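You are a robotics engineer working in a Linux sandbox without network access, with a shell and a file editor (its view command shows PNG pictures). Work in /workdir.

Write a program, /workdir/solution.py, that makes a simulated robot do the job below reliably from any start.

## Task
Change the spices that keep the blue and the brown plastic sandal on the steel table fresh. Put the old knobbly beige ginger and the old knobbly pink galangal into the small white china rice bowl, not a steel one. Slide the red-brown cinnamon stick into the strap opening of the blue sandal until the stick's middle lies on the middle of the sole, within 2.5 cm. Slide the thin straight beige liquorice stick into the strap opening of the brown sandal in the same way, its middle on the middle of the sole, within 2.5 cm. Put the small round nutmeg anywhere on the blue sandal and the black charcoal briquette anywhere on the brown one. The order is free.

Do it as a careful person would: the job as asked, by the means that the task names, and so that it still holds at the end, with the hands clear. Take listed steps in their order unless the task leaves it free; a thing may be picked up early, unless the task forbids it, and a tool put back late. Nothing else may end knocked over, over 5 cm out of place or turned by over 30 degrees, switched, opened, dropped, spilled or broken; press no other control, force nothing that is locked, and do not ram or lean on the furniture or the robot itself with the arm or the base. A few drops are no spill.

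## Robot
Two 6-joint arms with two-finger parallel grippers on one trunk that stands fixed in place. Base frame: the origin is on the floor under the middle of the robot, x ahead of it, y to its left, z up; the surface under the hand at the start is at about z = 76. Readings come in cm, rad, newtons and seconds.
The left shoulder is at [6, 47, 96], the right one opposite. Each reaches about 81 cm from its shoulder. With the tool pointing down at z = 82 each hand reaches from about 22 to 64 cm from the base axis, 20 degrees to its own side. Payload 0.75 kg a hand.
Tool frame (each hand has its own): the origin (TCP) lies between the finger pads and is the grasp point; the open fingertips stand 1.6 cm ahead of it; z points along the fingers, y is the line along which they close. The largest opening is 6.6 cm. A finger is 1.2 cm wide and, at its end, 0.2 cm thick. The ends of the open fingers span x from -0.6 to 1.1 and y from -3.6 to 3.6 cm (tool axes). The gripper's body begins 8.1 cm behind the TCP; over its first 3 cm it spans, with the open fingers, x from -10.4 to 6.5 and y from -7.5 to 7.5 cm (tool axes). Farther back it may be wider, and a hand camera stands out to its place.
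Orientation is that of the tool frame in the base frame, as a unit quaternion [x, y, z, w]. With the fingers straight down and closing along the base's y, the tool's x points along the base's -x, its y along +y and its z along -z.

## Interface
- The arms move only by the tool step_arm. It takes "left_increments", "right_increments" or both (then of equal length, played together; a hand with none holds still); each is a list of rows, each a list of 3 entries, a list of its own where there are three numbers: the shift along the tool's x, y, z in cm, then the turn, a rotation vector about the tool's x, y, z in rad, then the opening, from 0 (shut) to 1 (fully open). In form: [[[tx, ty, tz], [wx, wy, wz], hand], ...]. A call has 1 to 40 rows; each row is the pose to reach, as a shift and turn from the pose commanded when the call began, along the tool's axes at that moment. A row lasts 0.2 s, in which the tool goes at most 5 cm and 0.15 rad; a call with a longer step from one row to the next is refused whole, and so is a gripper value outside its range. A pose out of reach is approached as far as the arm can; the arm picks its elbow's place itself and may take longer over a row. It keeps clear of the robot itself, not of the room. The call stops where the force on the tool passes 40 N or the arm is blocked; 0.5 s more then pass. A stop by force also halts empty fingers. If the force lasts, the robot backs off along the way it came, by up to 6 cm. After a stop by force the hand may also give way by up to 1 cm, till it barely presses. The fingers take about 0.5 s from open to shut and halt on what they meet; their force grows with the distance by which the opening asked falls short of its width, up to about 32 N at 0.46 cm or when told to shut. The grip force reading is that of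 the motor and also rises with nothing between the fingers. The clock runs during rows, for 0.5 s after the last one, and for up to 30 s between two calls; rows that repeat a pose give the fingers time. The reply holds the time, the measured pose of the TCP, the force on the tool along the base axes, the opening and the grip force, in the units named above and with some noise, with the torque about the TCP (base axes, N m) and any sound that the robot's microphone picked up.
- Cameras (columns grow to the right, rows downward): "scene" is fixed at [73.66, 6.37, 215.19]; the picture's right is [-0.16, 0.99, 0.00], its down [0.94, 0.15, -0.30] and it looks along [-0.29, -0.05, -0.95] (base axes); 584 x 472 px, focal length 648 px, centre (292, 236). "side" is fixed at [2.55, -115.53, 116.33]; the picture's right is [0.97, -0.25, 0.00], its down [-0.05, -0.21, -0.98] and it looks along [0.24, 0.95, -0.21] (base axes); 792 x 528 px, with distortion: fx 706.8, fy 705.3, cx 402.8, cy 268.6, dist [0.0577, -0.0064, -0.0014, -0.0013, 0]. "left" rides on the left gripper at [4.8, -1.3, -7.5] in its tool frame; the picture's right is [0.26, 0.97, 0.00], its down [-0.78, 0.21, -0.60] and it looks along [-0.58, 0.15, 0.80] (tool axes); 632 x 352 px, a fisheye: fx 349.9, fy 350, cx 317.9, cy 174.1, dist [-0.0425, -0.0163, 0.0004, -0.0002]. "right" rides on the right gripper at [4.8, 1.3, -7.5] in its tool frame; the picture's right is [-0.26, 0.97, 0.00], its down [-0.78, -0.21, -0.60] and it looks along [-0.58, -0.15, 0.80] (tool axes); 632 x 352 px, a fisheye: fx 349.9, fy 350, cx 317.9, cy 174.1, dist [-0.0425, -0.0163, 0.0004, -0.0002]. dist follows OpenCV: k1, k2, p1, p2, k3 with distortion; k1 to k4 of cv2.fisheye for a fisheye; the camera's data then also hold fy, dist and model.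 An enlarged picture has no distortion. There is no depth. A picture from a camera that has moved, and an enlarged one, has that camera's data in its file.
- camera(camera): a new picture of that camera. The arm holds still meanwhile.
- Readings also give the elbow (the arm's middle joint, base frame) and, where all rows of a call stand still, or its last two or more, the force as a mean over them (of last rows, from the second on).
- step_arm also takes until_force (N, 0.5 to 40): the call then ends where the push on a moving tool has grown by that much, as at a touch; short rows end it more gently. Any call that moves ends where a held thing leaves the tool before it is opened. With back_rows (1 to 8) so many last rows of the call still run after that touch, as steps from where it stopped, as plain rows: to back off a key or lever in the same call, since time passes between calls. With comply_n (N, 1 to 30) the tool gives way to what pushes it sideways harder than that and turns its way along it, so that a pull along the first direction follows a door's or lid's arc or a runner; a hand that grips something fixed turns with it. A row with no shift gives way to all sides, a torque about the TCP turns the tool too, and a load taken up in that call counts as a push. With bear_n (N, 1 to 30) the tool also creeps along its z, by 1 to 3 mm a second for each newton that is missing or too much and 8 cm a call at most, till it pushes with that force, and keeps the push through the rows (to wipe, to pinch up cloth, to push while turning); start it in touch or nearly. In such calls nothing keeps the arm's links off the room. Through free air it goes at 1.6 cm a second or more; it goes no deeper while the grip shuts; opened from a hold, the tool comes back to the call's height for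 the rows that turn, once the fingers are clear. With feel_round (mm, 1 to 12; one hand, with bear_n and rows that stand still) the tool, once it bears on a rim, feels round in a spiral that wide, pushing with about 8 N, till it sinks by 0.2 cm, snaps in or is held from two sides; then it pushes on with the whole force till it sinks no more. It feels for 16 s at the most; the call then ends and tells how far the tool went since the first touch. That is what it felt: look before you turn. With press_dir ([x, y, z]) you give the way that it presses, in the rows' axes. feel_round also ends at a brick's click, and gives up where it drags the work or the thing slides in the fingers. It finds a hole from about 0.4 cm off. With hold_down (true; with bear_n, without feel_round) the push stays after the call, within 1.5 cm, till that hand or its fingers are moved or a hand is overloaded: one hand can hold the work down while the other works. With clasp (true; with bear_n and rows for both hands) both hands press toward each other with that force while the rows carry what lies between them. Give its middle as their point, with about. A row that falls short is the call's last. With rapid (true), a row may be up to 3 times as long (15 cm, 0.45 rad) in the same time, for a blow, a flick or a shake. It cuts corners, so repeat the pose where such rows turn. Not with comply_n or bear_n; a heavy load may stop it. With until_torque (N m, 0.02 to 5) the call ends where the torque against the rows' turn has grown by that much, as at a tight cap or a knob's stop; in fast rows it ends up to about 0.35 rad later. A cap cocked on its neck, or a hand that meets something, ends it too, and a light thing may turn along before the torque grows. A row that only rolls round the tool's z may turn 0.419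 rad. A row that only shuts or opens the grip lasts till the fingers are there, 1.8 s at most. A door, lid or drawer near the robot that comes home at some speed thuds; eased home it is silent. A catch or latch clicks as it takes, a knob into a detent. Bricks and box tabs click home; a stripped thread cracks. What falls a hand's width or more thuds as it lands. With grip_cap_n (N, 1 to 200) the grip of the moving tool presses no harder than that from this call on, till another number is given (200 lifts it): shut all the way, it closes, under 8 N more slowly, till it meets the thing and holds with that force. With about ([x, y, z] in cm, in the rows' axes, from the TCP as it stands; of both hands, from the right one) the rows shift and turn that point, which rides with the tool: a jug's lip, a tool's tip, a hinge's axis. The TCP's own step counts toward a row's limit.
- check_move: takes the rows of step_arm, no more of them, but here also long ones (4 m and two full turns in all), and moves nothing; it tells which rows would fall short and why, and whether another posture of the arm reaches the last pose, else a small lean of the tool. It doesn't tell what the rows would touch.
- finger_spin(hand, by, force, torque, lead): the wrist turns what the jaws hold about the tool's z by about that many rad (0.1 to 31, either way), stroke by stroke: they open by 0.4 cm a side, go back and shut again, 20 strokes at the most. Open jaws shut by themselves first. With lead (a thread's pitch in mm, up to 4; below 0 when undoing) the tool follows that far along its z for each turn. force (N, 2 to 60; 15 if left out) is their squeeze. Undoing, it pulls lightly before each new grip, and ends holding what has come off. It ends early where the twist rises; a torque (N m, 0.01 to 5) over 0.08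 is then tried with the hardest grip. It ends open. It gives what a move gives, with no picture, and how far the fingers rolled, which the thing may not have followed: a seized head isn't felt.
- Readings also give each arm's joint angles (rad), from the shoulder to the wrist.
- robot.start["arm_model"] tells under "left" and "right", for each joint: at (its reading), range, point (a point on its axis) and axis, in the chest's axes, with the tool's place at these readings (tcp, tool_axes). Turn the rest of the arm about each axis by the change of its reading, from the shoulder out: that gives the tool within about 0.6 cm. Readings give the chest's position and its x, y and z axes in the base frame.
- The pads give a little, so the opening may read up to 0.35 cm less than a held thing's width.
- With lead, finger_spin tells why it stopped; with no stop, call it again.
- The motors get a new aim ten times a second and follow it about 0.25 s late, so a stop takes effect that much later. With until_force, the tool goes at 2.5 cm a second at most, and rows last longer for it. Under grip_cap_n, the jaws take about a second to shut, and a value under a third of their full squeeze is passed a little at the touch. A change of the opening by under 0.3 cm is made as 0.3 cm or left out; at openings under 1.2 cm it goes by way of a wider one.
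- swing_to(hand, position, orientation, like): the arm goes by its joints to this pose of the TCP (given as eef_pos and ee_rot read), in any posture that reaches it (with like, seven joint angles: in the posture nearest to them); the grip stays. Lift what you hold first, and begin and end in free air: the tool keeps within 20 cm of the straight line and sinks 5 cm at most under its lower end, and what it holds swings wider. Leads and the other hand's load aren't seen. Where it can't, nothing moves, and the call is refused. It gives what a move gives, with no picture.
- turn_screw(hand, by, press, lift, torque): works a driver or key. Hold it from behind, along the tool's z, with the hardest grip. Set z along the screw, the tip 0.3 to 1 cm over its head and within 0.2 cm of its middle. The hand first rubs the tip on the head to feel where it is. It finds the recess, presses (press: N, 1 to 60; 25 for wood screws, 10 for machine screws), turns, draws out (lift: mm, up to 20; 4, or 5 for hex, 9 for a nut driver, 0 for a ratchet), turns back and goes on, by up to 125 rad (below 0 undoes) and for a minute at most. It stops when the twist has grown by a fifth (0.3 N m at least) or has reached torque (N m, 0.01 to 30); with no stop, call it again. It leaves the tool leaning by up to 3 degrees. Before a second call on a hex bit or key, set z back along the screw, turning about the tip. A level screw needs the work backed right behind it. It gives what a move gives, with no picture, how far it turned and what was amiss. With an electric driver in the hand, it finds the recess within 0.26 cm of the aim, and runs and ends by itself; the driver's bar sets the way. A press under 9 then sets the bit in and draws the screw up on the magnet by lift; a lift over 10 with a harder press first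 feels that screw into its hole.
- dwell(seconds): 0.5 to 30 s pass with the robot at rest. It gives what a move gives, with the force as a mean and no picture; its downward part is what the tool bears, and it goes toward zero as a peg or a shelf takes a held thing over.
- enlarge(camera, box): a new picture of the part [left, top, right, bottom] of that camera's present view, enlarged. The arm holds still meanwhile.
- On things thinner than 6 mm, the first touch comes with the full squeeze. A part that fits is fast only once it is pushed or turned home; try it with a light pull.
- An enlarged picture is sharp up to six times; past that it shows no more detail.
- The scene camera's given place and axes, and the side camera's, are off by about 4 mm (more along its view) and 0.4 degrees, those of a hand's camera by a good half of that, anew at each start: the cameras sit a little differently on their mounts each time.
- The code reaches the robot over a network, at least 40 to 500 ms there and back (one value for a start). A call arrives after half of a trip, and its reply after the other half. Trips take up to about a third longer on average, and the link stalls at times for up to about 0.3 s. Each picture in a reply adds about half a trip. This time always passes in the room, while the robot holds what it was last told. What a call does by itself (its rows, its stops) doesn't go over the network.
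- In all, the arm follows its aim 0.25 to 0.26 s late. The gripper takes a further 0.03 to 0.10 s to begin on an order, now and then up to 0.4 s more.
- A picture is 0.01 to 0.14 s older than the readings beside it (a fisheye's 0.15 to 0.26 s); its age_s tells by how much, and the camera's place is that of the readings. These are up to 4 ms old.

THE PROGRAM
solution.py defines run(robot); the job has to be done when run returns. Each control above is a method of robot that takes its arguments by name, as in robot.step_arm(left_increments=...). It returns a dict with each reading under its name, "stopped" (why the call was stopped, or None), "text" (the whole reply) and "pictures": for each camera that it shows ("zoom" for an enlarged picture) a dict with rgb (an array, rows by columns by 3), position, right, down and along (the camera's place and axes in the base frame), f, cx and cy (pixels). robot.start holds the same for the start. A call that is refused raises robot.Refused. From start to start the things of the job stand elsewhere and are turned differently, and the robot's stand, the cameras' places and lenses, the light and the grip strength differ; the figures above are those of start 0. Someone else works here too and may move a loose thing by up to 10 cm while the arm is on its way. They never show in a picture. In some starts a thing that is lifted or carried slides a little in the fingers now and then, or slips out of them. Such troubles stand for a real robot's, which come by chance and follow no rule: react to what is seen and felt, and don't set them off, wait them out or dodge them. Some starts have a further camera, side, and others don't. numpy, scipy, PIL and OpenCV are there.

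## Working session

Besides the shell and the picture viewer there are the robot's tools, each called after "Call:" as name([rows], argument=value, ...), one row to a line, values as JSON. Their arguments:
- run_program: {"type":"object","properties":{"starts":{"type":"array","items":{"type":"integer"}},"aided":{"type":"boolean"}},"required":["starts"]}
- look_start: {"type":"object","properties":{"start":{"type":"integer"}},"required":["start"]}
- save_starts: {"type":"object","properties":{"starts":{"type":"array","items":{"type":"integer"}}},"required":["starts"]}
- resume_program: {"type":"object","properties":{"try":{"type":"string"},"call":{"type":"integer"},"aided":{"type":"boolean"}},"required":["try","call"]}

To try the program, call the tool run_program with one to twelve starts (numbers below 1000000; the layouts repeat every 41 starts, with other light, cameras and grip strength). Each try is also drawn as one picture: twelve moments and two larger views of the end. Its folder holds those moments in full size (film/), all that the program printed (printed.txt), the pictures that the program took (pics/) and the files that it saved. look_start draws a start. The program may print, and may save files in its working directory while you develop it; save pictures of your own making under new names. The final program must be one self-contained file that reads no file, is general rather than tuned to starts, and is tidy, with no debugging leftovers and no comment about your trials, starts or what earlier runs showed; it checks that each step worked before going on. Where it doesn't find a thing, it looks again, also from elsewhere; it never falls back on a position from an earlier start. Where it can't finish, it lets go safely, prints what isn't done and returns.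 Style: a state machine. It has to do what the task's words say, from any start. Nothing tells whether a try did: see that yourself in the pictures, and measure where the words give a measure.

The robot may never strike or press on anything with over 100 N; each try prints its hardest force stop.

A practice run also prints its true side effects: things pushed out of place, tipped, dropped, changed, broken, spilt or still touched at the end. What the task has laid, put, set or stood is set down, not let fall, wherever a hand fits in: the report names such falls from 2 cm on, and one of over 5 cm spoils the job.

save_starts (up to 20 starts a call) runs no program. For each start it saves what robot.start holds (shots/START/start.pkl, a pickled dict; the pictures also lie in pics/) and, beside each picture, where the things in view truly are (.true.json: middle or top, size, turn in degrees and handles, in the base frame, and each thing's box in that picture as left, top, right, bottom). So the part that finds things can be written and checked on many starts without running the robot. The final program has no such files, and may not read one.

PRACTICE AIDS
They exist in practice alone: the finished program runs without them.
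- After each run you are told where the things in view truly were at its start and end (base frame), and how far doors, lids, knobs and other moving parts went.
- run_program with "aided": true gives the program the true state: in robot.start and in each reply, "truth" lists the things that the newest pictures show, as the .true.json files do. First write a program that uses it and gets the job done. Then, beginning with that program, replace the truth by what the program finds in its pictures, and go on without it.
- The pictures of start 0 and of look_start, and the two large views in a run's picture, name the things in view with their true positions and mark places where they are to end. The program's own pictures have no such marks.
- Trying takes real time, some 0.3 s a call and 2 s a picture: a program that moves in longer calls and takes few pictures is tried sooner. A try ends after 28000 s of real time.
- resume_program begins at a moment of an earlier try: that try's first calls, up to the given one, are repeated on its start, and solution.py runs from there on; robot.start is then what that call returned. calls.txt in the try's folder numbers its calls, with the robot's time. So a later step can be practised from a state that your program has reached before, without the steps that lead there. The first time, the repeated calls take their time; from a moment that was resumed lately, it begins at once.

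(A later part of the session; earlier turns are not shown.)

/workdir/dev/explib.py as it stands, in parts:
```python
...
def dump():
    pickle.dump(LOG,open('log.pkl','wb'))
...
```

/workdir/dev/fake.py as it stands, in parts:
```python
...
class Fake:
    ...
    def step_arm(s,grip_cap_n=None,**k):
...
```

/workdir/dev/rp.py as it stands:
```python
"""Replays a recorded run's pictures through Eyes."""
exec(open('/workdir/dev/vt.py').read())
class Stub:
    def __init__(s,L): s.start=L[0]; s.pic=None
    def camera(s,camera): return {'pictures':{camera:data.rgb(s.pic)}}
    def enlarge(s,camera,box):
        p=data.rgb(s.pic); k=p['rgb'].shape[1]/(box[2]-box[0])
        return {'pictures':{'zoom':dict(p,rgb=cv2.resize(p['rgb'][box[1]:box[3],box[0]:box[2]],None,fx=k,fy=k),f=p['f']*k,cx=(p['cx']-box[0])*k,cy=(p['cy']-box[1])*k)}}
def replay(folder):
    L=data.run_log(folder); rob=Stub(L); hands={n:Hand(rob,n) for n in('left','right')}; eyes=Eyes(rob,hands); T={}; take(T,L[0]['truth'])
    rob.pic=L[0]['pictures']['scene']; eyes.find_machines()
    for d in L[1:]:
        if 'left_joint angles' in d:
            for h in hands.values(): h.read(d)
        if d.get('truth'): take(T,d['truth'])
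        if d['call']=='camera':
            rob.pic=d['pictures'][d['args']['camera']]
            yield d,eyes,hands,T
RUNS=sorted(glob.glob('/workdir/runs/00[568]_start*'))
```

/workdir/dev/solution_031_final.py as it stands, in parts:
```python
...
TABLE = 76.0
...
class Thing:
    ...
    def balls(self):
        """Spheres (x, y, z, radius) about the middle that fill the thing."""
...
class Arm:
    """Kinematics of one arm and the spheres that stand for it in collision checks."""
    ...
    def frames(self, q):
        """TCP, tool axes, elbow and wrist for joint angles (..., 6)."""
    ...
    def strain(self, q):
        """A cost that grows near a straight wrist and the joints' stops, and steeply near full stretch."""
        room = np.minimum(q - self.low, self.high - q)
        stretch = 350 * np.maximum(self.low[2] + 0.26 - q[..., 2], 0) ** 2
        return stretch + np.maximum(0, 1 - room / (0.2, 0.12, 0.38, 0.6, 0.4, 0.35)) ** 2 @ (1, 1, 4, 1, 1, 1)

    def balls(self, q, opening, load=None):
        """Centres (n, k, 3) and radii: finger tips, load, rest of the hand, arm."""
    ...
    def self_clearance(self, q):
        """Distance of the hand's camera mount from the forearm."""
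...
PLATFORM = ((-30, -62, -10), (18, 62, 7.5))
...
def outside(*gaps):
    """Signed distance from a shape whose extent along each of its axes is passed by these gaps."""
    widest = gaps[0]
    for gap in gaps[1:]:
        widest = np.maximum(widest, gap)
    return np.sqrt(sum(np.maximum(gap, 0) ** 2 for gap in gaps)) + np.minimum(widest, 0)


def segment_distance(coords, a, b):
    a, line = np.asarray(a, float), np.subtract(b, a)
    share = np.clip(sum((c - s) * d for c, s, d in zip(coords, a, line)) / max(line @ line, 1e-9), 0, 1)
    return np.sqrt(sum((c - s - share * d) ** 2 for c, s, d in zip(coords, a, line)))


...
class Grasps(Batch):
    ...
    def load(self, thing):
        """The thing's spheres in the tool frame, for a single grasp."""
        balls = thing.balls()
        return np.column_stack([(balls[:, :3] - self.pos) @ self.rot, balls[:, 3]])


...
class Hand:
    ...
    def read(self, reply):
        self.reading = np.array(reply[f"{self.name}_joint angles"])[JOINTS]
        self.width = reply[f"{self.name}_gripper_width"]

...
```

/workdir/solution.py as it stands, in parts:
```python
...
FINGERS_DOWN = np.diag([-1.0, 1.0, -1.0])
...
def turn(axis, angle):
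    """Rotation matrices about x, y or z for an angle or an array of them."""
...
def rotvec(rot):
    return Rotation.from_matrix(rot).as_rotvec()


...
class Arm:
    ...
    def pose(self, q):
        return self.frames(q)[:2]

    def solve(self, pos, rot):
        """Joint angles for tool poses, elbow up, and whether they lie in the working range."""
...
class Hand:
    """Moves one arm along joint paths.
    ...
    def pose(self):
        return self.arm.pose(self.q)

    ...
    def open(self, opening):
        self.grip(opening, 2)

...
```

```bash
cd /workdir; cat dev/lg.py; python3 dev/lg.py runs/032_start1235 55 64; cat runs/032_start1235/printed.txt | sort | uniq -c | sort -rn | head; cat dev/sc.py
```

```text
import sys,pickle,numpy as np
np.set_printoptions(precision=2,suppress=True,linewidth=200)
L=pickle.load(open(sys.argv[1]+'/log.pkl','rb'))
for d in L[int(sys.argv[2]):int(sys.argv[3])+1]:
    if d['call']=='step_arm':
        k=[k for k in d['args'] if k.endswith('increments')][0]; h=k.split('_')[0]; rows=d['args'][k]
        print(d['index'],d['state'],h[0],len(rows),'last',np.round(rows[-1][0],1),'pos',np.array(d[h+'_eef_pos']),'F',np.round(d[h+'_ft_force'],0),'w',d[h+'_gripper_width'],d[h+'_gripper_force'],'q',np.round(d[h+'_joint angles'],2)[[0,1,3,4,5,6]],(d['stopped'] or '')[:60])
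    else: print(d['index'],d['state'],d['call'],d['args'])
55 SURVEY enlarge {'camera': 'scene', 'box': [67, 163, 261, 320]}
56 APPROACH l 31 last [-5.3 -0.5 18.9] pos [17.88 45.73 92.49] F [-2.  2.  9.] w 5.4 0.0 q [-0.07 -0.69  2.62  0.11  1.3  -1.46] 
57 APPROACH l 21 last [ 0.8 -7.3 -8. ] pos [ 10.91  45.81 100.64] F [-8.  1. -6.] w 5.4 0.0 q [-0.22 -1.07  2.48  0.12  1.81 -1.55] 
58 APPROACH l 20 last [-0.9  8.1  8. ] pos [18.92 45.81 92.64] F [-1.  2.  9.] w 5.4 0.0 q [-0.08 -0.67  2.61  0.12  1.27 -1.48] 
59 APPROACH l 40 last [0. 0. 0.] pos [18.96 45.77 92.62] F [-0.  2.  8.] w 5.4 0.2 q [-0.08 -0.67  2.61  0.12  1.26 -1.48] 
60 APPROACH l 40 last [0. 0. 0.] pos [19.   45.75 92.55] F [-0.  1.  8.] w 5.4 0.1 q [-0.07 -0.67  2.61  0.12  1.26 -1.47] 
61 LET_GO l 2 last [0. 0. 0.] pos [18.98 45.75 92.53] F [0. 0. 7.] w 5.4 0.1 q [-0.07 -0.67  2.61  0.12  1.26 -1.47] 
62 WITHDRAW l 29 last [ -4.4  -5.  -18.6] pos [ 15.8   42.59 111.37] F [ -5.   2. -12.] w 5.4 0.0 q [ 0.32 -0.82  2.03  0.06  1.91  1.35] 
63 WITHDRAW swing_to {'hand': 'left', 'position': [16.23699508171983, 42.58896679715913, 111.04627113196567], 'like': [0.308, -0.8068093542378143, 0.0, 2.0397568836042237, 0.05871140428149412, 1.8916910030610041, 1.332], 'orientation': [-0.4814167951630598, 0.8760106694311381, -0.025143042810457667, -0.014525969019977773]}
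64 SURVEY camera {'camera': 'scene'}
      2 approach interrupted: the hand does not get to its aim
      1 not done: galangal
      1 carry interrupted: stopped in row 5 (left hand): the held thing left the tool; the commanded pose is now the measured one
"""Calls that fell short of the commanded joints, against the hand's distance from the robot's own body."""
exec(open('/workdir/dev/vt.py').read())
rows=[]
for f in sorted(glob.glob('/workdir/runs/*/log.pkl')):
    if int(f.split('/')[-2][:3])<12: continue
    L=pickle.load(open(f,'rb')); arms={h:Arm(h,L[0]) for h in('left','right')}
    for d,nx in zip(L,L[1:]):
        if d['call']!='step_arm' or d['stopped'] or 'before' not in nx: continue
        h=[k for k in d['args'] if k.endswith('increments')][0].split('_')[0]; a=arms[h]
        cmd=nx['before'][h][0]; q=np.array(d[h+'_joint angles'])[JOINTS]
        c,r=a.balls(cmd[None],d[h+'_gripper_width']); c=c[0,:-2]; r=r[:-2]
        dist=(np.hypot(*(c[:,:2]-a.shoulder[:2]).T)-r)[c[:,2]<106]
        lo,hi=np.array(PLATFORM)+(0,0,TABLE); pl=(outside(*np.maximum(lo-c,c-hi).T)-r).min()
        rows.append((np.abs(cmd-q).max(),dist.min() if len(dist) else 99,pl,f.split('/')[-2],d['index'],d['state'],h,cmd,a.pose(cmd)[0]))
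print(len(rows))
for r in rows:
    if r[0]>0.13: print('%.2f base %.1f plat %.1f'%r[:3],*r[3:])
print('closest fine ones')
for k in (1,2):
  for r in sorted([r for r in rows if r[0]<0.13],key=lambda r:r[k])[:8]: print('%.2f base %.1f plat %.1f'%r[:3],*r[3:])
```

```bash
cd /workdir; cat src/p[1-4]*.py > solution.py; cat >> solution.py <<'E'


def run(robot):
    import pickle
    out = []
    rng = np.random.default_rng(0)
    for name in ("left", "right"):
        hand = Hand(robot, name); arm = hand.nominal; side = -arm.sign
        origin, axes = arm.pose(hand.command)
        def check(qs):
            pos, rot = arm.pose(np.array(qs))
            rows = [[s.tolist(), t.tolist(), 0.8] for s, t in zip((pos - origin) @ axes, rotvec(axes.T @ rot))]
            try:
                return robot.check_move(**{f"{name}_increments": rows})["text"]
            except robot.Refused as e:
                return "REFUSED " + str(e)
        if name == "left":
            for q in ([-0.03, -0.11, 2.52, 0.14, 0.79, -1.5], [-0.48, 0.34, 2.28, 0.49, 1.06, -2.56]):
                print(q, check(np.linspace(hand.command, q, 12)[1:])[:900])
        x, y, z, yaw, pitch = rng.uniform((20, 30, 78, -np.pi, -0.8), (38, 56, 92, np.pi, 0.8), (4000, 5)).T
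        q, ok = arm.solve(np.column_stack([x, side * y, z]), turn(2, yaw) @ turn(1, pitch) @ FINGERS_DOWN)
        for g in q[ok][:150 if name == "left" else 60]:
            out.append((name, g, check(np.linspace(hand.command, g, 10)[1:])))
    pickle.dump(out, open("probe.pkl", "wb"))
E
cp solution.py dev/probe_self.py
```

```text
(no output)
```

Call:
run_program(starts=[5], aided=true)

```text
start 5: the program ran to its end; ended at 18 s after 212 calls; force stops 0; side effects: none; picture: runs/033_start5/film.png
truly, at the start (base frame, cm): ginger piece middle [44.9, -4.7, 78.8], turned 166.0 degrees; green-flowered rice bowl middle [33.3, 38.7, 78.8], turned 101.0 degrees; galangal piece middle [58.8, 25.4, 78.9], turned 106.0 degrees; cinnamon piece middle [37.5, -26.3, 76.5], turned -180.0 degrees; plastic sandal middle [51.9, -6.5, 79.0], turned -14.0 degrees; liquorice piece middle [31.4, 9.2, 76.5], turned -180.0 degrees; plastic sandal middle [61.1, 18.5, 79.0], turned -74.0 degrees; nutmeg middle [27.6, -8.4, 76.9], turned 79.0 degrees; charcoal briquette middle [33.7, 26.5, 80.5], turned -148.0 degrees; sugar cane press wheel middle [61.4, 30.1, 103.4], turned to 0.0 degrees (shut 0.0, open 360.0); sugar cane press upper roller middle [61.4, 43.0, 105.5], turned to 0.0 degrees (shut 0.0, open 360.0); sugar cane press lower roller middle [61.4, 43.0, 96.8], turned to -0.0 degrees (shut 0.0, open 360.0); ice shaver spiked plate middle [58.4, -29.0, 106.5], turned to 0.0 degrees (shut 0.0, open 360.0); glass mug middle [51.6, 43.0, 82.2], turned -180.0 degrees; ice shaver clamp middle [58.4, -29.0, 119.4], slid to 0.0 (shut 0.0, open 8.5); green-flowered soup bowl middle [56.9, -29.0, 81.1], turned 90.0 degrees
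truly, at the end (base frame, cm): ginger piece middle [44.9, -4.7, 78.8], turned 166.0 degrees; green-flowered rice bowl middle [33.3, 38.7, 78.8], turned 101.0 degrees; galangal piece middle [58.8, 25.4, 78.9], turned 106.0 degrees; cinnamon piece middle [37.5, -26.3, 76.5], turned -180.0 degrees; plastic sandal middle [51.9, -6.5, 79.0], turned -14.0 degrees; liquorice piece middle [31.4, 9.2, 76.5], turned -180.0 degrees; plastic sandal middle [61.1, 18.5, 79.0], turned -74.0 degrees; nutmeg middle [27.6, -8.4, 76.9], turned 79.0 degrees; charcoal briquette middle [33.7, 26.5, 80.5], turned -148.0 degrees; sugar cane press wheel middle [61.4, 30.1, 103.4], turned to 0.0 degrees (shut 0.0, open 360.0); sugar cane press upper roller middle [61.4, 43.0, 105.5], turned to 0.0 degrees (shut 0.0, open 360.0); sugar cane press lower roller middle [61.4, 43.0, 96.8], turned to -0.0 degrees (shut 0.0, open 360.0); ice shaver spiked plate middle [58.4, -29.0, 106.5], turned to 0.0 degrees (shut 0.0, open 360.0); glass mug middle [51.6, 43.0, 82.2], turned -180.0 degrees; ice shaver clamp middle [58.4, -29.0, 119.4], slid to 0.0 (shut 0.0, open 8.5); green-flowered soup bowl middle [56.9, -29.0, 81.1], turned 90.0 degrees
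truly, parts that move: sugar cane press wheel turns from 0 (shut) to 360 (open) degrees: 0 at the start, 0 to 0 on the way, 0 at the end; sugar cane press upper roller turns from 0 (shut) to 360 (open) degrees: 0 at the start, 0 to 0 on the way, 0 at the end; sugar cane press lower roller turns from 0 (shut) to 360 (open) degrees: -0 at the start, -0 to -0 on the way, -0 at the end; ice shaver spiked plate turns from 0 (shut) to 360 (open) degrees: 0 at the start, 0 to 0 on the way, 0 at the end; ice shaver clamp slides from 0 (shut) to 85 (open) mm: 0 at the start, 0 to 0 on the way, 0 at the end
[-0.03, -0.11, 2.52, 0.14, 0.79, -1.5] every row is in reach
[-0.48, 0.34, 2.28, 0.49, 1.06, -2.56] every row is in reach
```

```bash
cd /workdir; cp dev/solution_031_final.py solution.py; cat > /tmp/pp.py <<'E'
exec(open('/workdir/dev/vt.py').read())
O=pickle.load(open('/workdir/runs/033_start5/probe.pkl','rb')); S=geo.load(5)
from collections import Counter
print(Counter(o[2][:40] for o in O).most_common(8))
for n,q,t in O:
    if not t.startswith('every'):
        a=Arm(n,S); print(n,q,a.pose(q)[0],t[:260])
E
python3 /tmp/pp.py | head -40; python3 - <<'E'
import pickle,numpy as np
np.set_printoptions(precision=2,suppress=True,linewidth=200)
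L=pickle.load(open('/workdir/runs/032_start1235/log.pkl','rb'))
for i in (42,45,46,47,48,49,50,51,52,53,56,57,58,59,60,67,68,69):
    d=L[i]; print(i,d['state'],d['call'],'cmd after',L[i+1]['before']['left'][0],'q',np.array(d['left_joint angles']),d['left_eef_pos'],d['clock'],d['left_ft_force'])
E
sed -n 56,62p runs/032_start1235/calls.txt | cut -c1-400
```

```text
[('every row is in reach', 183), ('left hand would fall short: row 9 (row 9', 14), ('right hand would fall short: row 9 (row ', 13)]
left [ 0.6   0.15  2.69 -1.85  0.33 -0.64] [31.47 37.01 78.57] left hand would fall short: row 9 (row 9: the arm would meet the robot's body; short by 1.3 cm and 0.087 rad; no clear posture reaches the last pose from here; it does with the tool turned by [-0.175, 0.157, -0.087] rad about the base axes)
left [ 0.92  0.01  2.78 -0.67  0.57  2.49] [20.18 39.49 79.1 ] left hand would fall short: row 9 (row 9: the arm would meet the robot's body; short by 4.8 cm and 0.07 rad; no clear posture reaches the last pose from here)
left [ 0.35 -0.39  2.84 -0.33  0.27 -2.64] [26.85 41.17 84.84] left hand would fall short: row 9 (row 9: the arm would meet the robot's body; short by 0.4 cm and 0.628 rad; no clear posture reaches the last pose from here; it does with the tool turned by [-0.14, 0.209, -0.087] rad about the base axes)
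left [ 1.08 -0.23  2.92 -1.09  0.9  -0.6 ] [23.49 43.68 85.33] left hand would fall short: row 9 (row 9: the arm would meet the robot's body; short by 2.8 cm and 0.262 rad; no clear posture reaches the last pose from here; it does with the tool turned by [-0.14, 0.227, 0.0] rad about the base axes)
left [ 0.65 -0.1   2.31 -0.1   0.81 -2.56] [30.29 30.17 88.82] left hand would fall short: row 9 (row 9: joint 6 at its end (1 is at the shoulder); short by 0.2 cm and 0.576 rad; another posture of the arm reaches the last pose)
left [ 0.89  0.3   2.51 -0.61  0.92  2.83] [23.19 40.09 78.88] left hand would fall short: row 9 (row 9: the arm would meet the robot's body; short by 1.7 cm and 0.052 rad; no clear posture reaches the last pose from here; it does with the tool turned by [-0.157, 0.175, 0.105] rad about the base axes)
left [ 0.6  -0.08  2.83 -0.89  0.76 -0.57] [22.29 48.88 81.92] left hand would fall short: row 9 (row 9: the arm would meet the robot's body; short by 4.0 cm and 0.227 rad; no clear posture reaches the last pose from here; it does with the tool turned by [0.157, 0.419, 0.279] rad about the base axes)
left [-0.26 -0.43  2.64  0.12  1.07  0.59] [20.22 48.54 88.03] left hand would fall short: row 9 (row 9: the arm would meet the robot's body; short by 0.4 cm and 0.017 rad; no clear posture reaches the last pose from here; it does with the tool turned by [-0.07, 0.506, -0.07] rad about the base axes)
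left [-0.27 -0.1   2.83  0.37  0.31 -1.09] [23.22 49.45 79.21] left hand would fall short: row 9 (row 9: the arm would meet the robot's body; short by 1.3 cm and 0.017 rad; no clear posture reaches the last pose from here; it does with the tool turned by [-0.227, 0.122, -0.052] rad about the base axes)
left [-0.31  0.14  2.5  -0.11  0.77  2.95] [23.64 54.39 79.33] left hand would fall short: row 9 (row 9: joint 6 at its end (1 is at the shoulder); short by 0.5 cm and 0.332 rad; another posture of the arm reaches the last pose)
left [ 0.67  0.31  2.46 -0.41  1.1   2.93] [21.38 43.89 80.32] left hand would fall short: row 9 (row 9: the arm would meet the robot's body; short by 1.3 cm and 0.052 rad; no clear posture reaches the last pose from here; it does with the tool turned by [-0.07, 0.175, 0.175] rad about the base axes)
left [-0.37 -0.33  2.62  0.19  1.11  0.51] [20.11 48.75 87.47] left hand would fall short: row 9 (row 9: the arm would meet the robot's body; short by 0.6 cm and 0.017 rad; no clear posture reaches the last pose from here)
left [-0.45 -0.39  2.92  0.76  0.49  1.51] [22.95 47.92 82.98] left hand would fall short: row 9 (row 9: the arm would meet the robot's body; short by 3.1 cm and 0.209 rad; no clear posture reaches the last pose from here; it does with the tool turned by [-0.419, 0.244, -0.209] rad about the base axes)
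left [-0.57 -0.26  2.98  1.13  0.56 -2.31] [22.24 46.02 81.8 ] left hand would fall short: row 9 (row 9: the arm would meet the robot's body; short by 3.3 cm and 0.087 rad; no clear posture reaches the last pose from here; it does with the tool turned by [0.0, 0.489, -0.192] rad about the base axes)
right [-0.44  0.12  2.75  1.39  0.51  0.55] [ 28.82 -47.1   78.94] right hand would fall short: row 9 (row 9: the arm would meet the robot's body; short by 0.8 cm and 0.035 rad; no clear posture reaches the last pose from here; it does with the tool turned by [0.157, 0.157, 0.14] rad about the base axes)
right [ 1.28 -0.    2.76 -1.05  0.83  2.61] [ 22.65 -35.78  82.92] right hand would fall short: row 9 (row 9: the arm would meet the robot's body; short by 0.6 cm and 0.0 rad; no clear posture reaches the last pose from here; it does with the tool turned by [-0.175, 0.087, -0.175] rad about the base axes)
right [-0.3  -0.01  2.75  0.61  0.76  0.51] [ 20.36 -43.24  80.74] right hand would fall short: row 9 (row 9: the arm would meet the robot's body; short by 2.7 cm and 0.105 rad; no clear posture reaches the last pose from here)
right [-0.   -0.56  2.78  0.07  0.86  2.45] [ 20.18 -46.06  86.48] right hand would fall short: row 9 (row 9: the arm would meet the robot's body; short by 0.5 cm and 0.017 rad; no clear posture reaches the last pose from here; it does with the tool turned by [0.209, 0.157, 0.035] rad about the base axes)
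right [ 0.33 -0.44  2.69 -0.07  0.71 -2.81] [ 24.69 -41.61  87.11] right hand would fall short: row 9 (row 9: joint 6 at its end (1 is at the shoulder); short by 0.3 cm and 0.297 rad; another posture of the arm reaches the last pose)
right [ 0.74  0.13  2.68 -0.85  0.54 -0.68] [ 25.01 -40.08  78.27] right hand would fall short: row 9 (row 9: the arm would meet the robot's body; short by 0.7 cm and 0.035 rad; no clear posture reaches the last pose from here; it does with the tool turned by [-0.14, 0.192, -0.105] rad about the base axes)
right [ 0.96 -0.22  3.05 -1.25  0.74  2.67] [ 21.49 -46.98  82.6 ] right hand would fall short: row 9 (row 9: the arm would meet the robot's body; short by 6.1 cm and 0.035 rad; no clear posture reaches the last pose from here)
right [ 0.51 -0.17  2.7  -0.16  0.7   2.3 ] [ 21.64 -40.72  82.3 ] right hand would fall short: row 9 (row 9: the arm would meet the robot's body; short by 0.8 cm and 0.017 rad; no clear posture reaches the last pose from here; it does with the tool turned by [0.052, 0.524, -0.052] rad about the base axes)
right [0.25 0.03 2.86 2.4  0.3  0.35] [ 27.54 -37.58  79.23] right hand would fall short: row 9 (row 9: the arm would meet the robot's body; short by 3.9 cm and 0.175 rad; no clear posture reaches the last pose from here; it does with the tool turned by [0.367, 0.279, 0.262] rad about the base axes)
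right [ 0.24 -0.13  2.42  0.05  1.03 -2.93] [ 26.13 -41.1   86.94] right hand would fall short: row 9 (row 9: joint 6 at its end (1 is at the shoulder); short by 0.3 cm and 0.314 rad; another posture of the arm reaches the last pose)
right [ 0.54 -0.03  2.33  0.13  1.05 -2.73] [ 24.8  -33.06  86.68] right hand would fall short: row 9 (row 9: joint 6 at its end (1 is at the shoulder); short by 0.3 cm and 0.559 rad; another posture of the arm reaches the last pose)
right [-0.26 -0.06  2.86  0.25  0.3   1.92] [ 21.1  -49.48  78.16] right hand would fall short: row 9 (row 9: the arm would meet the robot's body; short by 3.5 cm and 0.157 rad; no clear posture reaches the last pose from here; it does with the tool turned by [0.035, 0.524, 0.052] rad about the base axes)
right [ 0.89 -0.77  2.99 -0.74  0.53 -1.94] [ 21.77 -38.44  87.3 ] right hand would fall short: row 9 (row 9: the arm would meet the robot's body; short by 0.9 cm and 0.942 rad; no clear posture reaches the last pose from here; it does with the tool turned by [-0.384, 0.279, -0.209] rad about the base axes)
42 APPROACH step_arm cmd after [-0.51  0.29  2.36  0.47  0.97  0.31] q [-0.51  0.29  0.    2.36  0.47  0.97  0.31] [28.01, 50.79, 79.83] 119.0 [0.9, 1.4, 4.0]
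45 GRASP step_arm cmd after [-0.24  0.29  2.4   0.41  0.93  0.25] q [-0.25  0.32  0.    2.4   0.41  0.93  0.24] [26.12, 45.43, 78.31] 125.1 [11.2, 4.6, -7.0]
46 GRASP step_arm cmd after [-0.24  0.28  2.4   0.43  0.93  0.25] q [-0.24  0.31  0.    2.4   0.42  0.93  0.25] [26.22, 45.2, 78.49] 126.2 [6.6, 1.6, -10.6]
47 GRASP step_arm cmd after [-0.24  0.33  2.4   0.43  0.92  0.24] q [-0.24  0.33  0.    2.4   0.43  0.92  0.23] [26.21, 45.13, 78.07] 127.7 [4.2, 0.0, 5.5]
48 GRASP step_arm cmd after [-0.24  0.33  2.4   0.42  0.91  0.24] q [-0.24  0.34  0.    2.4   0.43  0.91  0.23] [26.06, 45.24, 77.9] 128.8 [0.6, 0.5, 7.5]
49 GRASP step_arm cmd after [-0.24  0.33  2.4   0.42  0.91  0.24] q [-0.24  0.34  0.    2.4   0.42  0.91  0.24] [26.06, 45.29, 77.73] 132.7 [-0.8, -0.8, 2.8]
50 GRASP step_arm cmd after [-0.24  0.33  2.4   0.42  0.91  0.24] q [-0.25  0.34  0.    2.4   0.38  0.92  0.23] [25.22, 45.86, 77.77] 134.2 [-3.7, 14.7, 13.0]
51 GRASP step_arm cmd after [-0.32  0.33  2.25  0.34  1.06  0.25] q [-0.32  0.33  0.    2.26  0.34  1.05  0.26] [28.87, 48.44, 79.85] 137.3 [-11.7, -4.5, 2.5]
52 WITHDRAW step_arm cmd after [ 0.21 -0.58  2.2   0.05  1.54  1.2 ] q [ 0.2  -0.59  0.    2.2   0.05  1.54  1.21] [23.47, 42.41, 103.06] 144.4 [0.0, 1.7, 8.1]
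53 WITHDRAW swing_to cmd after [ 0.2  -0.59  2.2   0.05  1.54  1.21] q [ 0.21 -0.59  0.    2.2   0.05  1.54  1.21] [23.43, 42.3, 103.02] 145.3 [2.3, 0.4, 0.9]
56 APPROACH step_arm cmd after [-0.03 -0.12  2.54  0.14  0.81 -1.5 ] q [-0.07 -0.69  0.    2.62  0.11  1.3  -1.46] [17.88, 45.73, 92.49] 154.5 [-1.9, 1.5, 8.7]
57 APPROACH step_arm cmd after [-0.07 -0.64  2.59  0.12  1.25 -1.47] q [-0.22 -1.07  0.    2.48  0.12  1.81 -1.55] [10.91, 45.81, 100.64] 159.4 [-7.6, 0.6, -6.3]
58 APPROACH step_arm cmd after [-0.03 -0.11  2.52  0.14  0.79 -1.5 ] q [-0.08 -0.67  0.    2.61  0.12  1.27 -1.49] [18.92, 45.81, 92.64] 164.0 [-0.9, 2.4, 8.6]
59 APPROACH step_arm cmd after [-0.03 -0.11  2.52  0.14  0.79 -1.5 ] q [-0.08 -0.67  0.    2.61  0.12  1.26 -1.48] [18.96, 45.77, 92.62] 172.7 [-0.3, 1.8, 8.5]
60 APPROACH step_arm cmd after [-0.03 -0.11  2.52  0.14  0.79 -1.5 ] q [-0.07 -0.67  0.    2.61  0.12  1.26 -1.47] [19.0, 45.75, 92.55] 181.4 [-0.1, 0.7, 8.5]
67 APPROACH step_arm cmd after [ 0.04 -0.17  2.64  0.05  0.7   1.6 ] q [ 0.04 -0.18  0.    2.63  0.05  0.71  1.6 ] [25.05, 45.52, 83.4] 197.9 [3.6, -1.4, 7.8]
68 APPROACH step_arm cmd after [ 0.04 -0.19  2.62  0.04  0.71  1.6 ] q [ 0.04 -0.18  0.    2.63  0.05  0.71  1.6 ] [25.22, 45.56, 83.44] 199.2 [-4.4, 0.4, -8.6]
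69 APPROACH step_arm cmd after [ 0.05 -0.2   2.61  0.04  0.72  1.61] q [ 0.05 -0.18  0.    2.62  0.04  0.72  1.6 ] [25.38, 45.51, 83.61] 200.5 [-3.8, 1.5, -9.8]
56 154.5 s step_arm
57 159.4 s step_arm
58 164.0 s step_arm
59 172.7 s step_arm
60 181.4 s step_arm
61 182.5 s step_arm
62 189.0 s step_arm
```

```bash
cd /workdir; cat > /tmp/pp.py <<'E'
exec(open('/workdir/dev/vt.py').read())
O=pickle.load(open('/workdir/runs/033_start5/probe.pkl','rb')); S=geo.load(5)
rows=[]
def feats(a,q):
    c,r=a.balls(q[None],5.3); c=c[0,:-10]; r=r[:-10]; _,_,el,wr=a.frames(q)
    rad=np.hypot(*(c[:,:2]-a.shoulder[:2]).T)
    base=(outside(rad-0,c[:,2]-100)-r).min()
    lo,hi=np.array(PLATFORM)+(0,0,TABLE); pl=(outside(*np.maximum(lo-c,c-hi).T)-r).min()
    up=(segment_distance(c.T,a.shoulder,el)-r).min()
    return base,pl,up,float(a.self_clearance(q)),float(a.strain(q))
for n,q,t in O:
    a=Arm(n,S); rows.append((("body" in t),'joint 6' in t,feats(a,q),q))
for b,j,f,q in rows:
    if b: print('BODY base %.1f plat %.1f upper %.1f mount %.1f strain %.1f'%f,q)
print()
for b,j,f,q in sorted([r for r in rows if not r[0] and r[2][1]>0],key=lambda r:r[2][0])[:12]: print('fine base %.1f plat %.1f upper %.1f mount %.1f strain %.1f'%f,q)
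a=Arm('left',S); print(a.shoulder,a.low,a.high)
for q in ([-0.07,-0.69,2.62,0.11,1.3,-1.46],[-0.22,-1.07,2.48,0.12,1.81,-1.55]): print(np.round(feats(a,np.array(q)),1))
class H: arm=a
q=a.solve(np.array([24,43,103.]),turn(2,np.radians(60))@FINGERS_DOWN)[0]; print('park',q,np.round(feats(a,q),1))
E
python3 /tmp/pp.py
```

```text
BODY base 13.7 plat -1.7 upper 17.4 mount 5.7 strain 0.6 [ 0.6   0.15  2.69 -1.85  0.33 -0.64]
BODY base 7.9 plat -2.7 upper 10.9 mount 5.7 strain 0.2 [ 0.92  0.01  2.78 -0.67  0.57  2.49]
BODY base 6.4 plat 5.2 upper 7.5 mount 5.7 strain 1.5 [ 0.35 -0.39  2.84 -0.33  0.27 -2.64]
BODY base 6.4 plat 1.2 upper 8.1 mount 5.7 strain 1.3 [ 1.08 -0.23  2.92 -1.09  0.9  -0.6 ]
BODY base 12.6 plat -1.2 upper 14.7 mount 5.7 strain 0.2 [ 0.89  0.3   2.51 -0.61  0.92  2.83]
BODY base 6.6 plat -0.5 upper 9.2 mount 5.7 strain 0.5 [ 0.6  -0.08  2.83 -0.89  0.76 -0.57]
BODY base 8.7 plat 2.9 upper 8.8 mount 5.7 strain 0.0 [-0.26 -0.43  2.64  0.12  1.07  0.59]
BODY base 9.9 plat -0.1 upper 11.8 mount 5.7 strain 1.3 [-0.27 -0.1   2.83  0.37  0.31 -1.09]
BODY base 12.5 plat -0.6 upper 12.3 mount 5.2 strain 0.5 [ 0.67  0.31  2.46 -0.41  1.1   2.93]
BODY base 9.3 plat 2.4 upper 9.4 mount 5.7 strain 0.0 [-0.37 -0.33  2.62  0.19  1.11  0.51]
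BODY base 6.2 plat 1.2 upper 8.0 mount 5.7 strain 1.6 [-0.45 -0.39  2.92  0.76  0.49  1.51]
BODY base 6.1 plat -0.4 upper 7.6 mount 5.7 strain 2.2 [-0.57 -0.26  2.98  1.13  0.56 -2.31]
BODY base 12.5 plat -1.0 upper 15.1 mount 5.7 strain 0.2 [-0.44  0.12  2.75  1.39  0.51  0.55]
BODY base 9.7 plat 0.2 upper 11.8 mount 5.7 strain 0.1 [ 1.28 -0.    2.76 -1.05  0.83  2.61]
BODY base 7.2 plat -1.5 upper 9.4 mount 5.7 strain 0.1 [-0.3  -0.01  2.75  0.61  0.76  0.51]
BODY base 4.8 plat 1.4 upper 4.9 mount 5.7 strain 0.2 [-0.   -0.56  2.78  0.07  0.86  2.45]
BODY base 11.4 plat -0.9 upper 14.6 mount 5.7 strain 0.1 [ 0.74  0.13  2.68 -0.85  0.54 -0.68]
BODY base 4.7 plat -1.0 upper 5.5 mount 5.7 strain 3.5 [ 0.96 -0.22  3.05 -1.25  0.74  2.67]
BODY base 9.5 plat -0.1 upper 10.5 mount 5.7 strain 0.0 [ 0.51 -0.17  2.7  -0.16  0.7   2.3 ]
BODY base 8.3 plat -1.3 upper 12.9 mount 5.7 strain 1.5 [0.25 0.03 2.86 2.4  0.3  0.35]
BODY base 7.4 plat -1.9 upper 10.6 mount 5.7 strain 1.5 [-0.26 -0.06  2.86  0.25  0.3   1.92]
BODY base 2.6 plat 4.0 upper 4.2 mount 5.7 strain 2.4 [ 0.89 -0.77  2.99 -0.74  0.53 -1.94]

fine base 6.3 plat 3.6 upper 7.1 mount 5.5 strain 0.0 [ 0.48 -0.47  2.64 -0.03  1.03  2.66]
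fine base 6.5 plat 6.6 upper 6.5 mount 5.7 strain 0.2 [ 0.33 -0.44  2.69 -0.07  0.71 -2.81]
fine base 7.3 plat 1.7 upper 7.6 mount 5.7 strain 0.2 [ 0.48 -0.33  2.75  0.21  0.51  2.52]
fine base 8.4 plat 5.2 upper 8.8 mount 5.7 strain 0.0 [-0.15 -0.55  2.63  0.01  1.05  2.29]
fine base 8.9 plat 3.4 upper 9.0 mount 5.7 strain 0.0 [ 1.42 -0.15  2.69 -0.79  1.14 -0.61]
fine base 9.2 plat 8.0 upper 9.4 mount 5.7 strain 1.0 [ 0.34 -0.58  2.79  0.77  0.29  2.17]
fine base 9.3 plat 5.7 upper 9.2 mount 5.7 strain 0.6 [-0.11 -0.14  2.57 -0.03  0.83  2.94]
fine base 9.3 plat 4.3 upper 9.3 mount 5.2 strain 0.0 [-0.4  -0.2   2.61  0.65  1.22 -2.48]
fine base 9.4 plat 4.7 upper 10.0 mount 5.7 strain 0.8 [ 0.09  0.02  2.6   0.03  0.63 -2.99]
fine base 9.7 plat 3.5 upper 10.5 mount 5.7 strain 0.8 [ 0.24 -0.54  2.85  0.47  0.5  -0.91]
fine base 10.0 plat 2.1 upper 10.1 mount 5.7 strain 0.0 [-0.44 -0.3   2.65  0.17  0.82 -1.82]
fine base 10.1 plat 7.4 upper 10.3 mount 5.7 strain 0.0 [-0.51 -0.44  2.61  0.5   1.01 -1.78]
[ 6.01 47.   95.99] [-3.02 -1.79  0.5  -3.02  0.25 -3.02] [3.02 1.19 3.08 3.02 2.17 3.02]
[4.7 7.6 6.4 5.7 0. ]
[ 1.8 15.3  3.9  5.6  0. ]
park [ 0.22 -0.58  2.2  -0.    1.53  1.27] [14.8 18.2 15.3  5.7  0. ]
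```

```bash
cd /workdir; python3 - <<'E'
import pickle
L=pickle.load(open('/workdir/runs/032_start1235/log.pkl','rb'))
open('solution.py','w').write('''def run(robot):
    r = robot.step_arm(**%r)
    print(r["text"][:1200]); print([k for k in r if k not in robot.start], r["stopped"])
    r = robot.step_arm(left_increments=[[[0,0,0],[0,0,0],0.8]]*2)
    print(r["text"][:300])
''' % L[56]['args'])
E
```

```text
(no output)
```

Call:
resume_program(try="032_start1235", call=55, aided=true)

```text
start 1235: the program ran to its end; ended at 153 s after 2 calls; force stops 0; side effects: none; picture: runs/034_start1235/film.png
truly, at the start (base frame, cm): ginger piece middle [44.9, -4.8, 78.8], turned 165.0 degrees; green-flowered rice bowl middle [33.3, 38.7, 78.8], turned 101.0 degrees; galangal piece middle [58.8, 25.4, 78.9], turned 105.0 degrees; cinnamon piece middle [37.5, -26.3, 76.5], turned -180.0 degrees; plastic sandal middle [51.9, -6.6, 79.0], turned -15.0 degrees; liquorice piece middle [31.4, 9.2, 76.5], turned 180.0 degrees; plastic sandal middle [61.1, 18.5, 79.0], turned -75.0 degrees; nutmeg middle [27.6, -8.4, 76.9], turned 79.0 degrees; charcoal briquette middle [33.7, 26.5, 80.5], turned -148.0 degrees; sugar cane press wheel middle [61.4, 30.0, 103.4], turned to 0.0 degrees (shut 0.0, open 360.0); sugar cane press upper roller middle [61.4, 43.0, 105.5], turned to 0.0 degrees (shut 0.0, open 360.0); ice shaver spiked plate middle [58.4, -29.0, 106.5], turned to 0.0 degrees (shut 0.0, open 360.0); sugar cane press lower roller middle [61.4, 43.0, 96.8], turned to -0.0 degrees (shut 0.0, open 360.0); ice shaver clamp middle [58.4, -29.0, 119.4], slid to 0.0 (shut 0.0, open 8.5); glass mug middle [51.6, 43.0, 82.2], turned -180.0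 degrees; green-flowered soup bowl middle [56.9, -29.0, 81.1], turned 90.0 degrees
truly, at the end (base frame, cm): ginger piece middle [44.9, -4.8, 78.8], turned 165.0 degrees; green-flowered rice bowl middle [33.5, 38.2, 78.8], turned 105.0 degrees; galangal piece middle [42.6, 23.4, 77.0], turned -66.0 degrees; cinnamon piece middle [37.5, -26.3, 76.5], turned -180.0 degrees; plastic sandal middle [51.9, -6.6, 79.0], turned -15.0 degrees; liquorice piece middle [31.4, 9.2, 76.5], turned 180.0 degrees; plastic sandal middle [61.1, 18.5, 79.0], turned -75.0 degrees; nutmeg middle [27.6, -8.4, 76.9], turned 79.0 degrees; charcoal briquette middle [33.7, 26.5, 80.5], turned -148.0 degrees; glass mug middle [51.6, 43.0, 82.2], turned -180.0 degrees; ice shaver wheel middle [58.4, -42.4, 116.0], turned to 0.0 degrees (shut 0.0, open 360.0); ice shaver spiked plate middle [58.4, -29.0, 106.5], turned to 0.0 degrees (shut 0.0, open 360.0); coconut half middle [49.4, -57.0, 78.5], turned 90.0 degrees; ice shaver clamp middle [58.4, -29.0, 119.4], slid to 0.0 (shut 0.0, open 8.5); green-flowered soup bowl middle [56.9, -29.0, 81.1], turned 90.0 degrees; sugar cane press lower roller middle [61.4, 43.0, 96.8], turned to -0.0 degrees (shut 0.0, open 360.0)
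truly, parts that move: sugar cane press wheel turns from 0 (shut) to 360 (open) degrees: 0 at the start, 0 to 0 on the way, 0 at the end; sugar cane press upper roller turns from 0 (shut) to 360 (open) degrees: 0 at the start, 0 to 0 on the way, 0 at the end; ice shaver spiked plate turns from 0 (shut) to 360 (open) degrees: 0 at the start, 0 to 0 on the way, 0 at the end; sugar cane press lower roller turns from 0 (shut) to 360 (open) degrees: -0 at the start, -0 to -0 on the way, -0 at the end; ice shaver clamp slides from 0 (shut) to 85 (open) mm: 0 at the start, 0 to 0 on the way, 0 at the end; ice shaver wheel turns from 0 (shut) to 360 (open) degrees: 0 at the start, 0 to 0 on the way, 0 at the end
clock: 152.1
left_eef_pos: [17.89, 45.69, 92.48]
left_ee_rot: [0.626, 0.777, -0.069, 0.007]
left_ft_force: [-0.7, -1.9, 8.4]
left_moment: [0.07, 0.41, -0.07]
left_gripper_width: 5.4
left_gripper_force: 0.0
left_joint angles: [-0.073, -0.693, 0.0, 2.625, 0.113, 1.297, -1.468]
left_elbow: [-8.51, 45.9, 122.92]
left hand out of reach, approached as far as the arm can: row 25 (row 25: the arm would meet the robot's body; short by 1.1 cm and 0.017 rad)
right_eef_pos: [23.69, -43.08, 102.61]
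right_ee_rot: [0.505, 0.863, -0.009, 0.002]
right_ft_force: [0.3, 0.4, -0.6]
right_moment: [0.01, -0.01, 0.0]
right_gripper_width: 6.61
right_gripper_force: 0.1
right_joint angles: [0.234, -0.588, 0.0, 2.215, -0.014, 1.524, 1.292]
right_elbow: [-5.4, -49.69, 124.29]
left joints allow a turn about the tool's z of: [1.571, -4.538]
chest position: [0.01, 0.01, 96.0]
chest axes: [[1.0, 0.0, 0.0], [0.0, 1.0, 0.0], [0.0, 0.0, 1.0]]
['left hand out of reach, approached as far as the arm can', "left joints allow a turn about the tool's z of"] None
clock: 153.2
left_eef_pos: [17.9, 45.7, 92.43]
left_ee_rot: [0.626, 0.776, -0.07, 0.006]
left_ft_force: [-0.5, -1.2, 8.4]
left_mean force: [-0.84, -1.36, 8.34]
left_moment: [0.04, 0.4, -0.04]
left_gripper_width: 5.4
left_gripper_force: 0.0
left_joint angles: [-0.075, -0.691, 0.0, 2.627, 0.113, 1.295
```

```bash
cd /workdir; cp dev/solution_031_final.py solution.py; python3 - <<'E'
import pickle,glob,numpy as np
from collections import Counter
keys=Counter(); n=0
for f in sorted(glob.glob('/workdir/runs/*/log.pkl')):
    L=pickle.load(open(f,'rb')); n+=1
    for d in L:
        for k in d:
            keys[k]+=1
            if 'reach' in k: print(f.split('/')[-2],d['index'],d.get('state'),k[:10],str(d[k])[:170])
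print(n,[ (k,v) for k,v in keys.items() if not k.startswith(('left_','right_'))])
E
```

```text
012_start12 23 GRASP left hand  row 15 (row 15: joint 2 at its end (1 is at the shoulder); short by 0.9 cm and 0.0 rad)
032_start1235 56 APPROACH left hand  row 25 (row 25: the arm would meet the robot's body; short by 1.1 cm and 0.017 rad)
032_start1235 111 APPROACH left hand  row 7 (row 7: the arm would meet the robot's body; short by 1.1 cm and 0.07 rad)
032_start1235 119 WITHDRAW left hand  row 11 (row 11: joint 5 at its end (1 is at the shoulder); short by 0.3 cm and 0.035 rad)
032_start1235 164 WITHDRAW left hand  row 5 (row 5: the arm would meet the robot's body; short by 0.5 cm and 0.0 rad)
69 [('stopped', 15434), ('text', 458), ('clock', 11205), ('chest position', 11205), ('chest axes', 11205), ('truth', 15434), ('pictures', 15434), ('arm_model', 69), ('tag', 458), ("left joints allow a turn about the tool's z of", 5280), ('cmd', 406), ("right joints allow a turn about the tool's z of", 5176), ('2.04 times; it has an f, cx and cy of its own', 2), ('3.52 times; it has an f, cx and cy of its own', 2), ('taken', 3328), ('1.79 times; it has an f, cx and cy of its own', 1), ('2.91 times; it has an f, cx and cy of its own', 1), ('1.01 times; it has an f, cx and cy of its own', 1), ('3.28 times; it has an f, cx and cy of its own', 1), ('3.32 times; it has an f, cx and cy of its own', 1), ('1.73 times; it has an f, cx and cy of its own', 1), ('stopped in row 12 (right hand)', 2), ('6.23 times; it has an f, cx and cy of its own', 2), ('stopped in row 14 (right hand)', 4), ('stopped in row 4 (left hand)', 9), ('stopped in row 14 (left hand)', 3), ('stopped in row 12 (left hand)', 5), ('stops so far', 1980), ('stopped in row 5 (right hand)', 1), ('stopped in row 2 (right hand)',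 5), ('stopped in row 6 (right hand)', 2), ('call', 14976), ('args', 14976), ('index', 14976), ('state', 14976), ('name', 14911), ('things', 14911), ('offsets', 14911), ('2.70 times; it has an f, cx and cy of its own', 38), ('2.68 times; it has an f, cx and cy of its own', 16), ('2.50 times; it has an f, cx and cy of its own', 28), ('2.46 times; it has an f, cx and cy of its own', 58), ('2.34 times; it has an f, cx and cy of its own', 96), ('stopped in row 2 (left hand)', 3), ('before', 14133), ('2.29 times; it has an f, cx and cy of its own', 128), ('stopped in row 9 (left hand)', 2), ('stopped in row 20 (left hand)', 3), ('heard', 3), ('stopped in row 8 (left hand)', 3), ('stopped in row 1 (right hand)', 2), ('2.35 times; it has an f, cx and cy of its own', 52), ('stopped in row 10 (left hand)', 1), ('stopped in row 3 (left hand)', 10), ('stopped in row 4 (right hand)', 6), ('2.02 times; it has an f, cx and cy of its own', 32), ('2.01 times; it has an f, cx and cy of its own', 32), ('stopped in row 24 (left hand)', 3), ('stopped in row 7 (left hand)', 5), ('the left wrist leant on something, up to 23 N', 1), ('stopped in row 5 (left hand)', 8), ('the left wrist leant on something, up to 12 N', 1), ('stopped in row 17 (left hand)', 3), ('stopped in row 8 (right hand)', 3), ('stopped in row 3 (right hand)', 1), ('2.28 times; it has an f, cx and cy of its own', 16), ('2.27 times; it has an f, cx and cy of its own', 16), ('2.45 times; it has an f, cx and cy of its own', 30), ('2.71 times; it has an f, cx and cy of its own', 22), ('2.30 times; it has an f, cx and cy of its own', 20), ('stopped in row 16 (left hand)', 1), ('stopped in row 23 (left hand)', 1), ('stopped in row 1 (left hand)', 1), ('stopped in row 22 (left hand)', 1), ('2.26 times; it has an f, cx and cy of its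 own', 28), ('3.01 times; it has an f, cx and cy of its own', 277), ('loads', 10346), ('left hand out of reach, approached as far as the arm can', 5), ('stopped in row 11 (left hand)', 1), ('stopped in row 6 (left hand)', 10), ('stopped in row 9 (right hand)', 1), ('stopped in row 7 (right hand)', 5), ('stopped in row 11 (right hand)', 1), ('stopped in row 17 (right hand)', 1)]
```

```bash
cd /workdir; cat dev/rv.py; ls runs/032_start1235/pics | sed -n 1,30p; python3 dev/rv.py 032_start1235:40:galangal
```

```text
"""Re-views a logged picture with the logged belief: rv.py folder:index[:name] ..."""
exec(open('/workdir/dev/rp.py').read())
def state_at(f,idx):
    L=data.run_log(f); rob=Stub(L); hands={n:Hand(rob,n) for n in('left','right')}; eyes=Eyes.__new__(Eyes)
    rob.start=dict(L[0],pictures={c:data.rgb(p) for c,p in L[0]['pictures'].items()}); eyes.__init__(rob,hands)
    rob.pic=[d for d in L if d['call']=='camera'][1]['pictures']['scene']; eyes.find_machines(); T={}
    for d in L[:idx+1]:
        if 'left_joint angles' in d:
            for h in hands.values(): h.read(d)
        if d.get('truth'): take(T,d['truth'])
    nx=L[min(idx+1,len(L)-1)]
    for n,h in hands.items(): h.correct(nx['offsets'][n][:6],nx['offsets'][n][6:]); h.load=d.get('loads',{}).get(n)
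    K={n:Thing(**t) for n,t in d['things'].items()}; c=d['args']['camera']; rob.pic=d['pictures'][c]
    return d,eyes,hands,K,T,(eyes.scene() if c=='scene' else eyes.from_hand(hands[c]))
if __name__=='__main__':
  ims=[]
  for a in sys.argv[1:]:
    f,idx,*n=a.split(':'); d,eyes,hands,K,T,v=state_at('/workdir/runs/'+f,int(idx)); n=n[0] if n else d['name']
    n=[m for m in Eyes.ORDER if m.startswith(n)][0]
    if d['state'] in('CHECK_GOAL','RELOCATE'): K.pop(d['name'])
    m=near(v,K[n],K.values(),2.0); e=Evidence(v,K[n],K.values())
    img=draw(v,[m.thing],draw(v,K.values(),col=(0,0,255))); cv2.putText(img,a+' q%.2f s%.2f'%(m.quality,m.seen),(5,20),0,.7,(0,0,255),2)
    E=e.image; ch=np.hypot(E[...,1],E[...,2]) if n=='bowl' else E[...,1]
    ims+=[img,np.uint8(np.clip(np.dstack([E[...,0]*100,ch*255,ch*255*(1-(E[...,3] if n=='bowl' else 0))]),0,255))]
    print(a,d['state'],{k[:3]:'%.1f/%.1f'%(x.quality,x.seen) for k in K for x in [near(v,K[k],K.values(),1.5,.2)] if x.seen>.2})
  tile(ims,4,'/workdir/view/a.png',.45)
000_left.json
000_left.png
000_right.json
000_right.png
000_scene.json
000_scene.png
000_side.json
000_side.png
001_scene.json
001_scene.png
007_scene.json
007_scene.png
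008_scene.json
008_scene.png
009_zoom.json
009_zoom.png
012_left.json
012_left.png
015_left.json
015_left.png
020_right.json
020_right.png
022_right.json
022_right.png
026_scene.json
026_scene.png
027_zoom.json
027_zoom.png
032_left.json
032_left.png
032_start1235:40:galangal SURVEY {'blu': '1.0/1.0', 'bro': '0.9/0.9', 'liq': '0.9/1.0', 'cin': '0.9/1.0', 'gal': '-0.5/0.3', 'gin': '0.7/1.0', 'cha': '1.0/1.0', 'nut': '0.8/1.0', 'bow': '0.6/1.0'}
```

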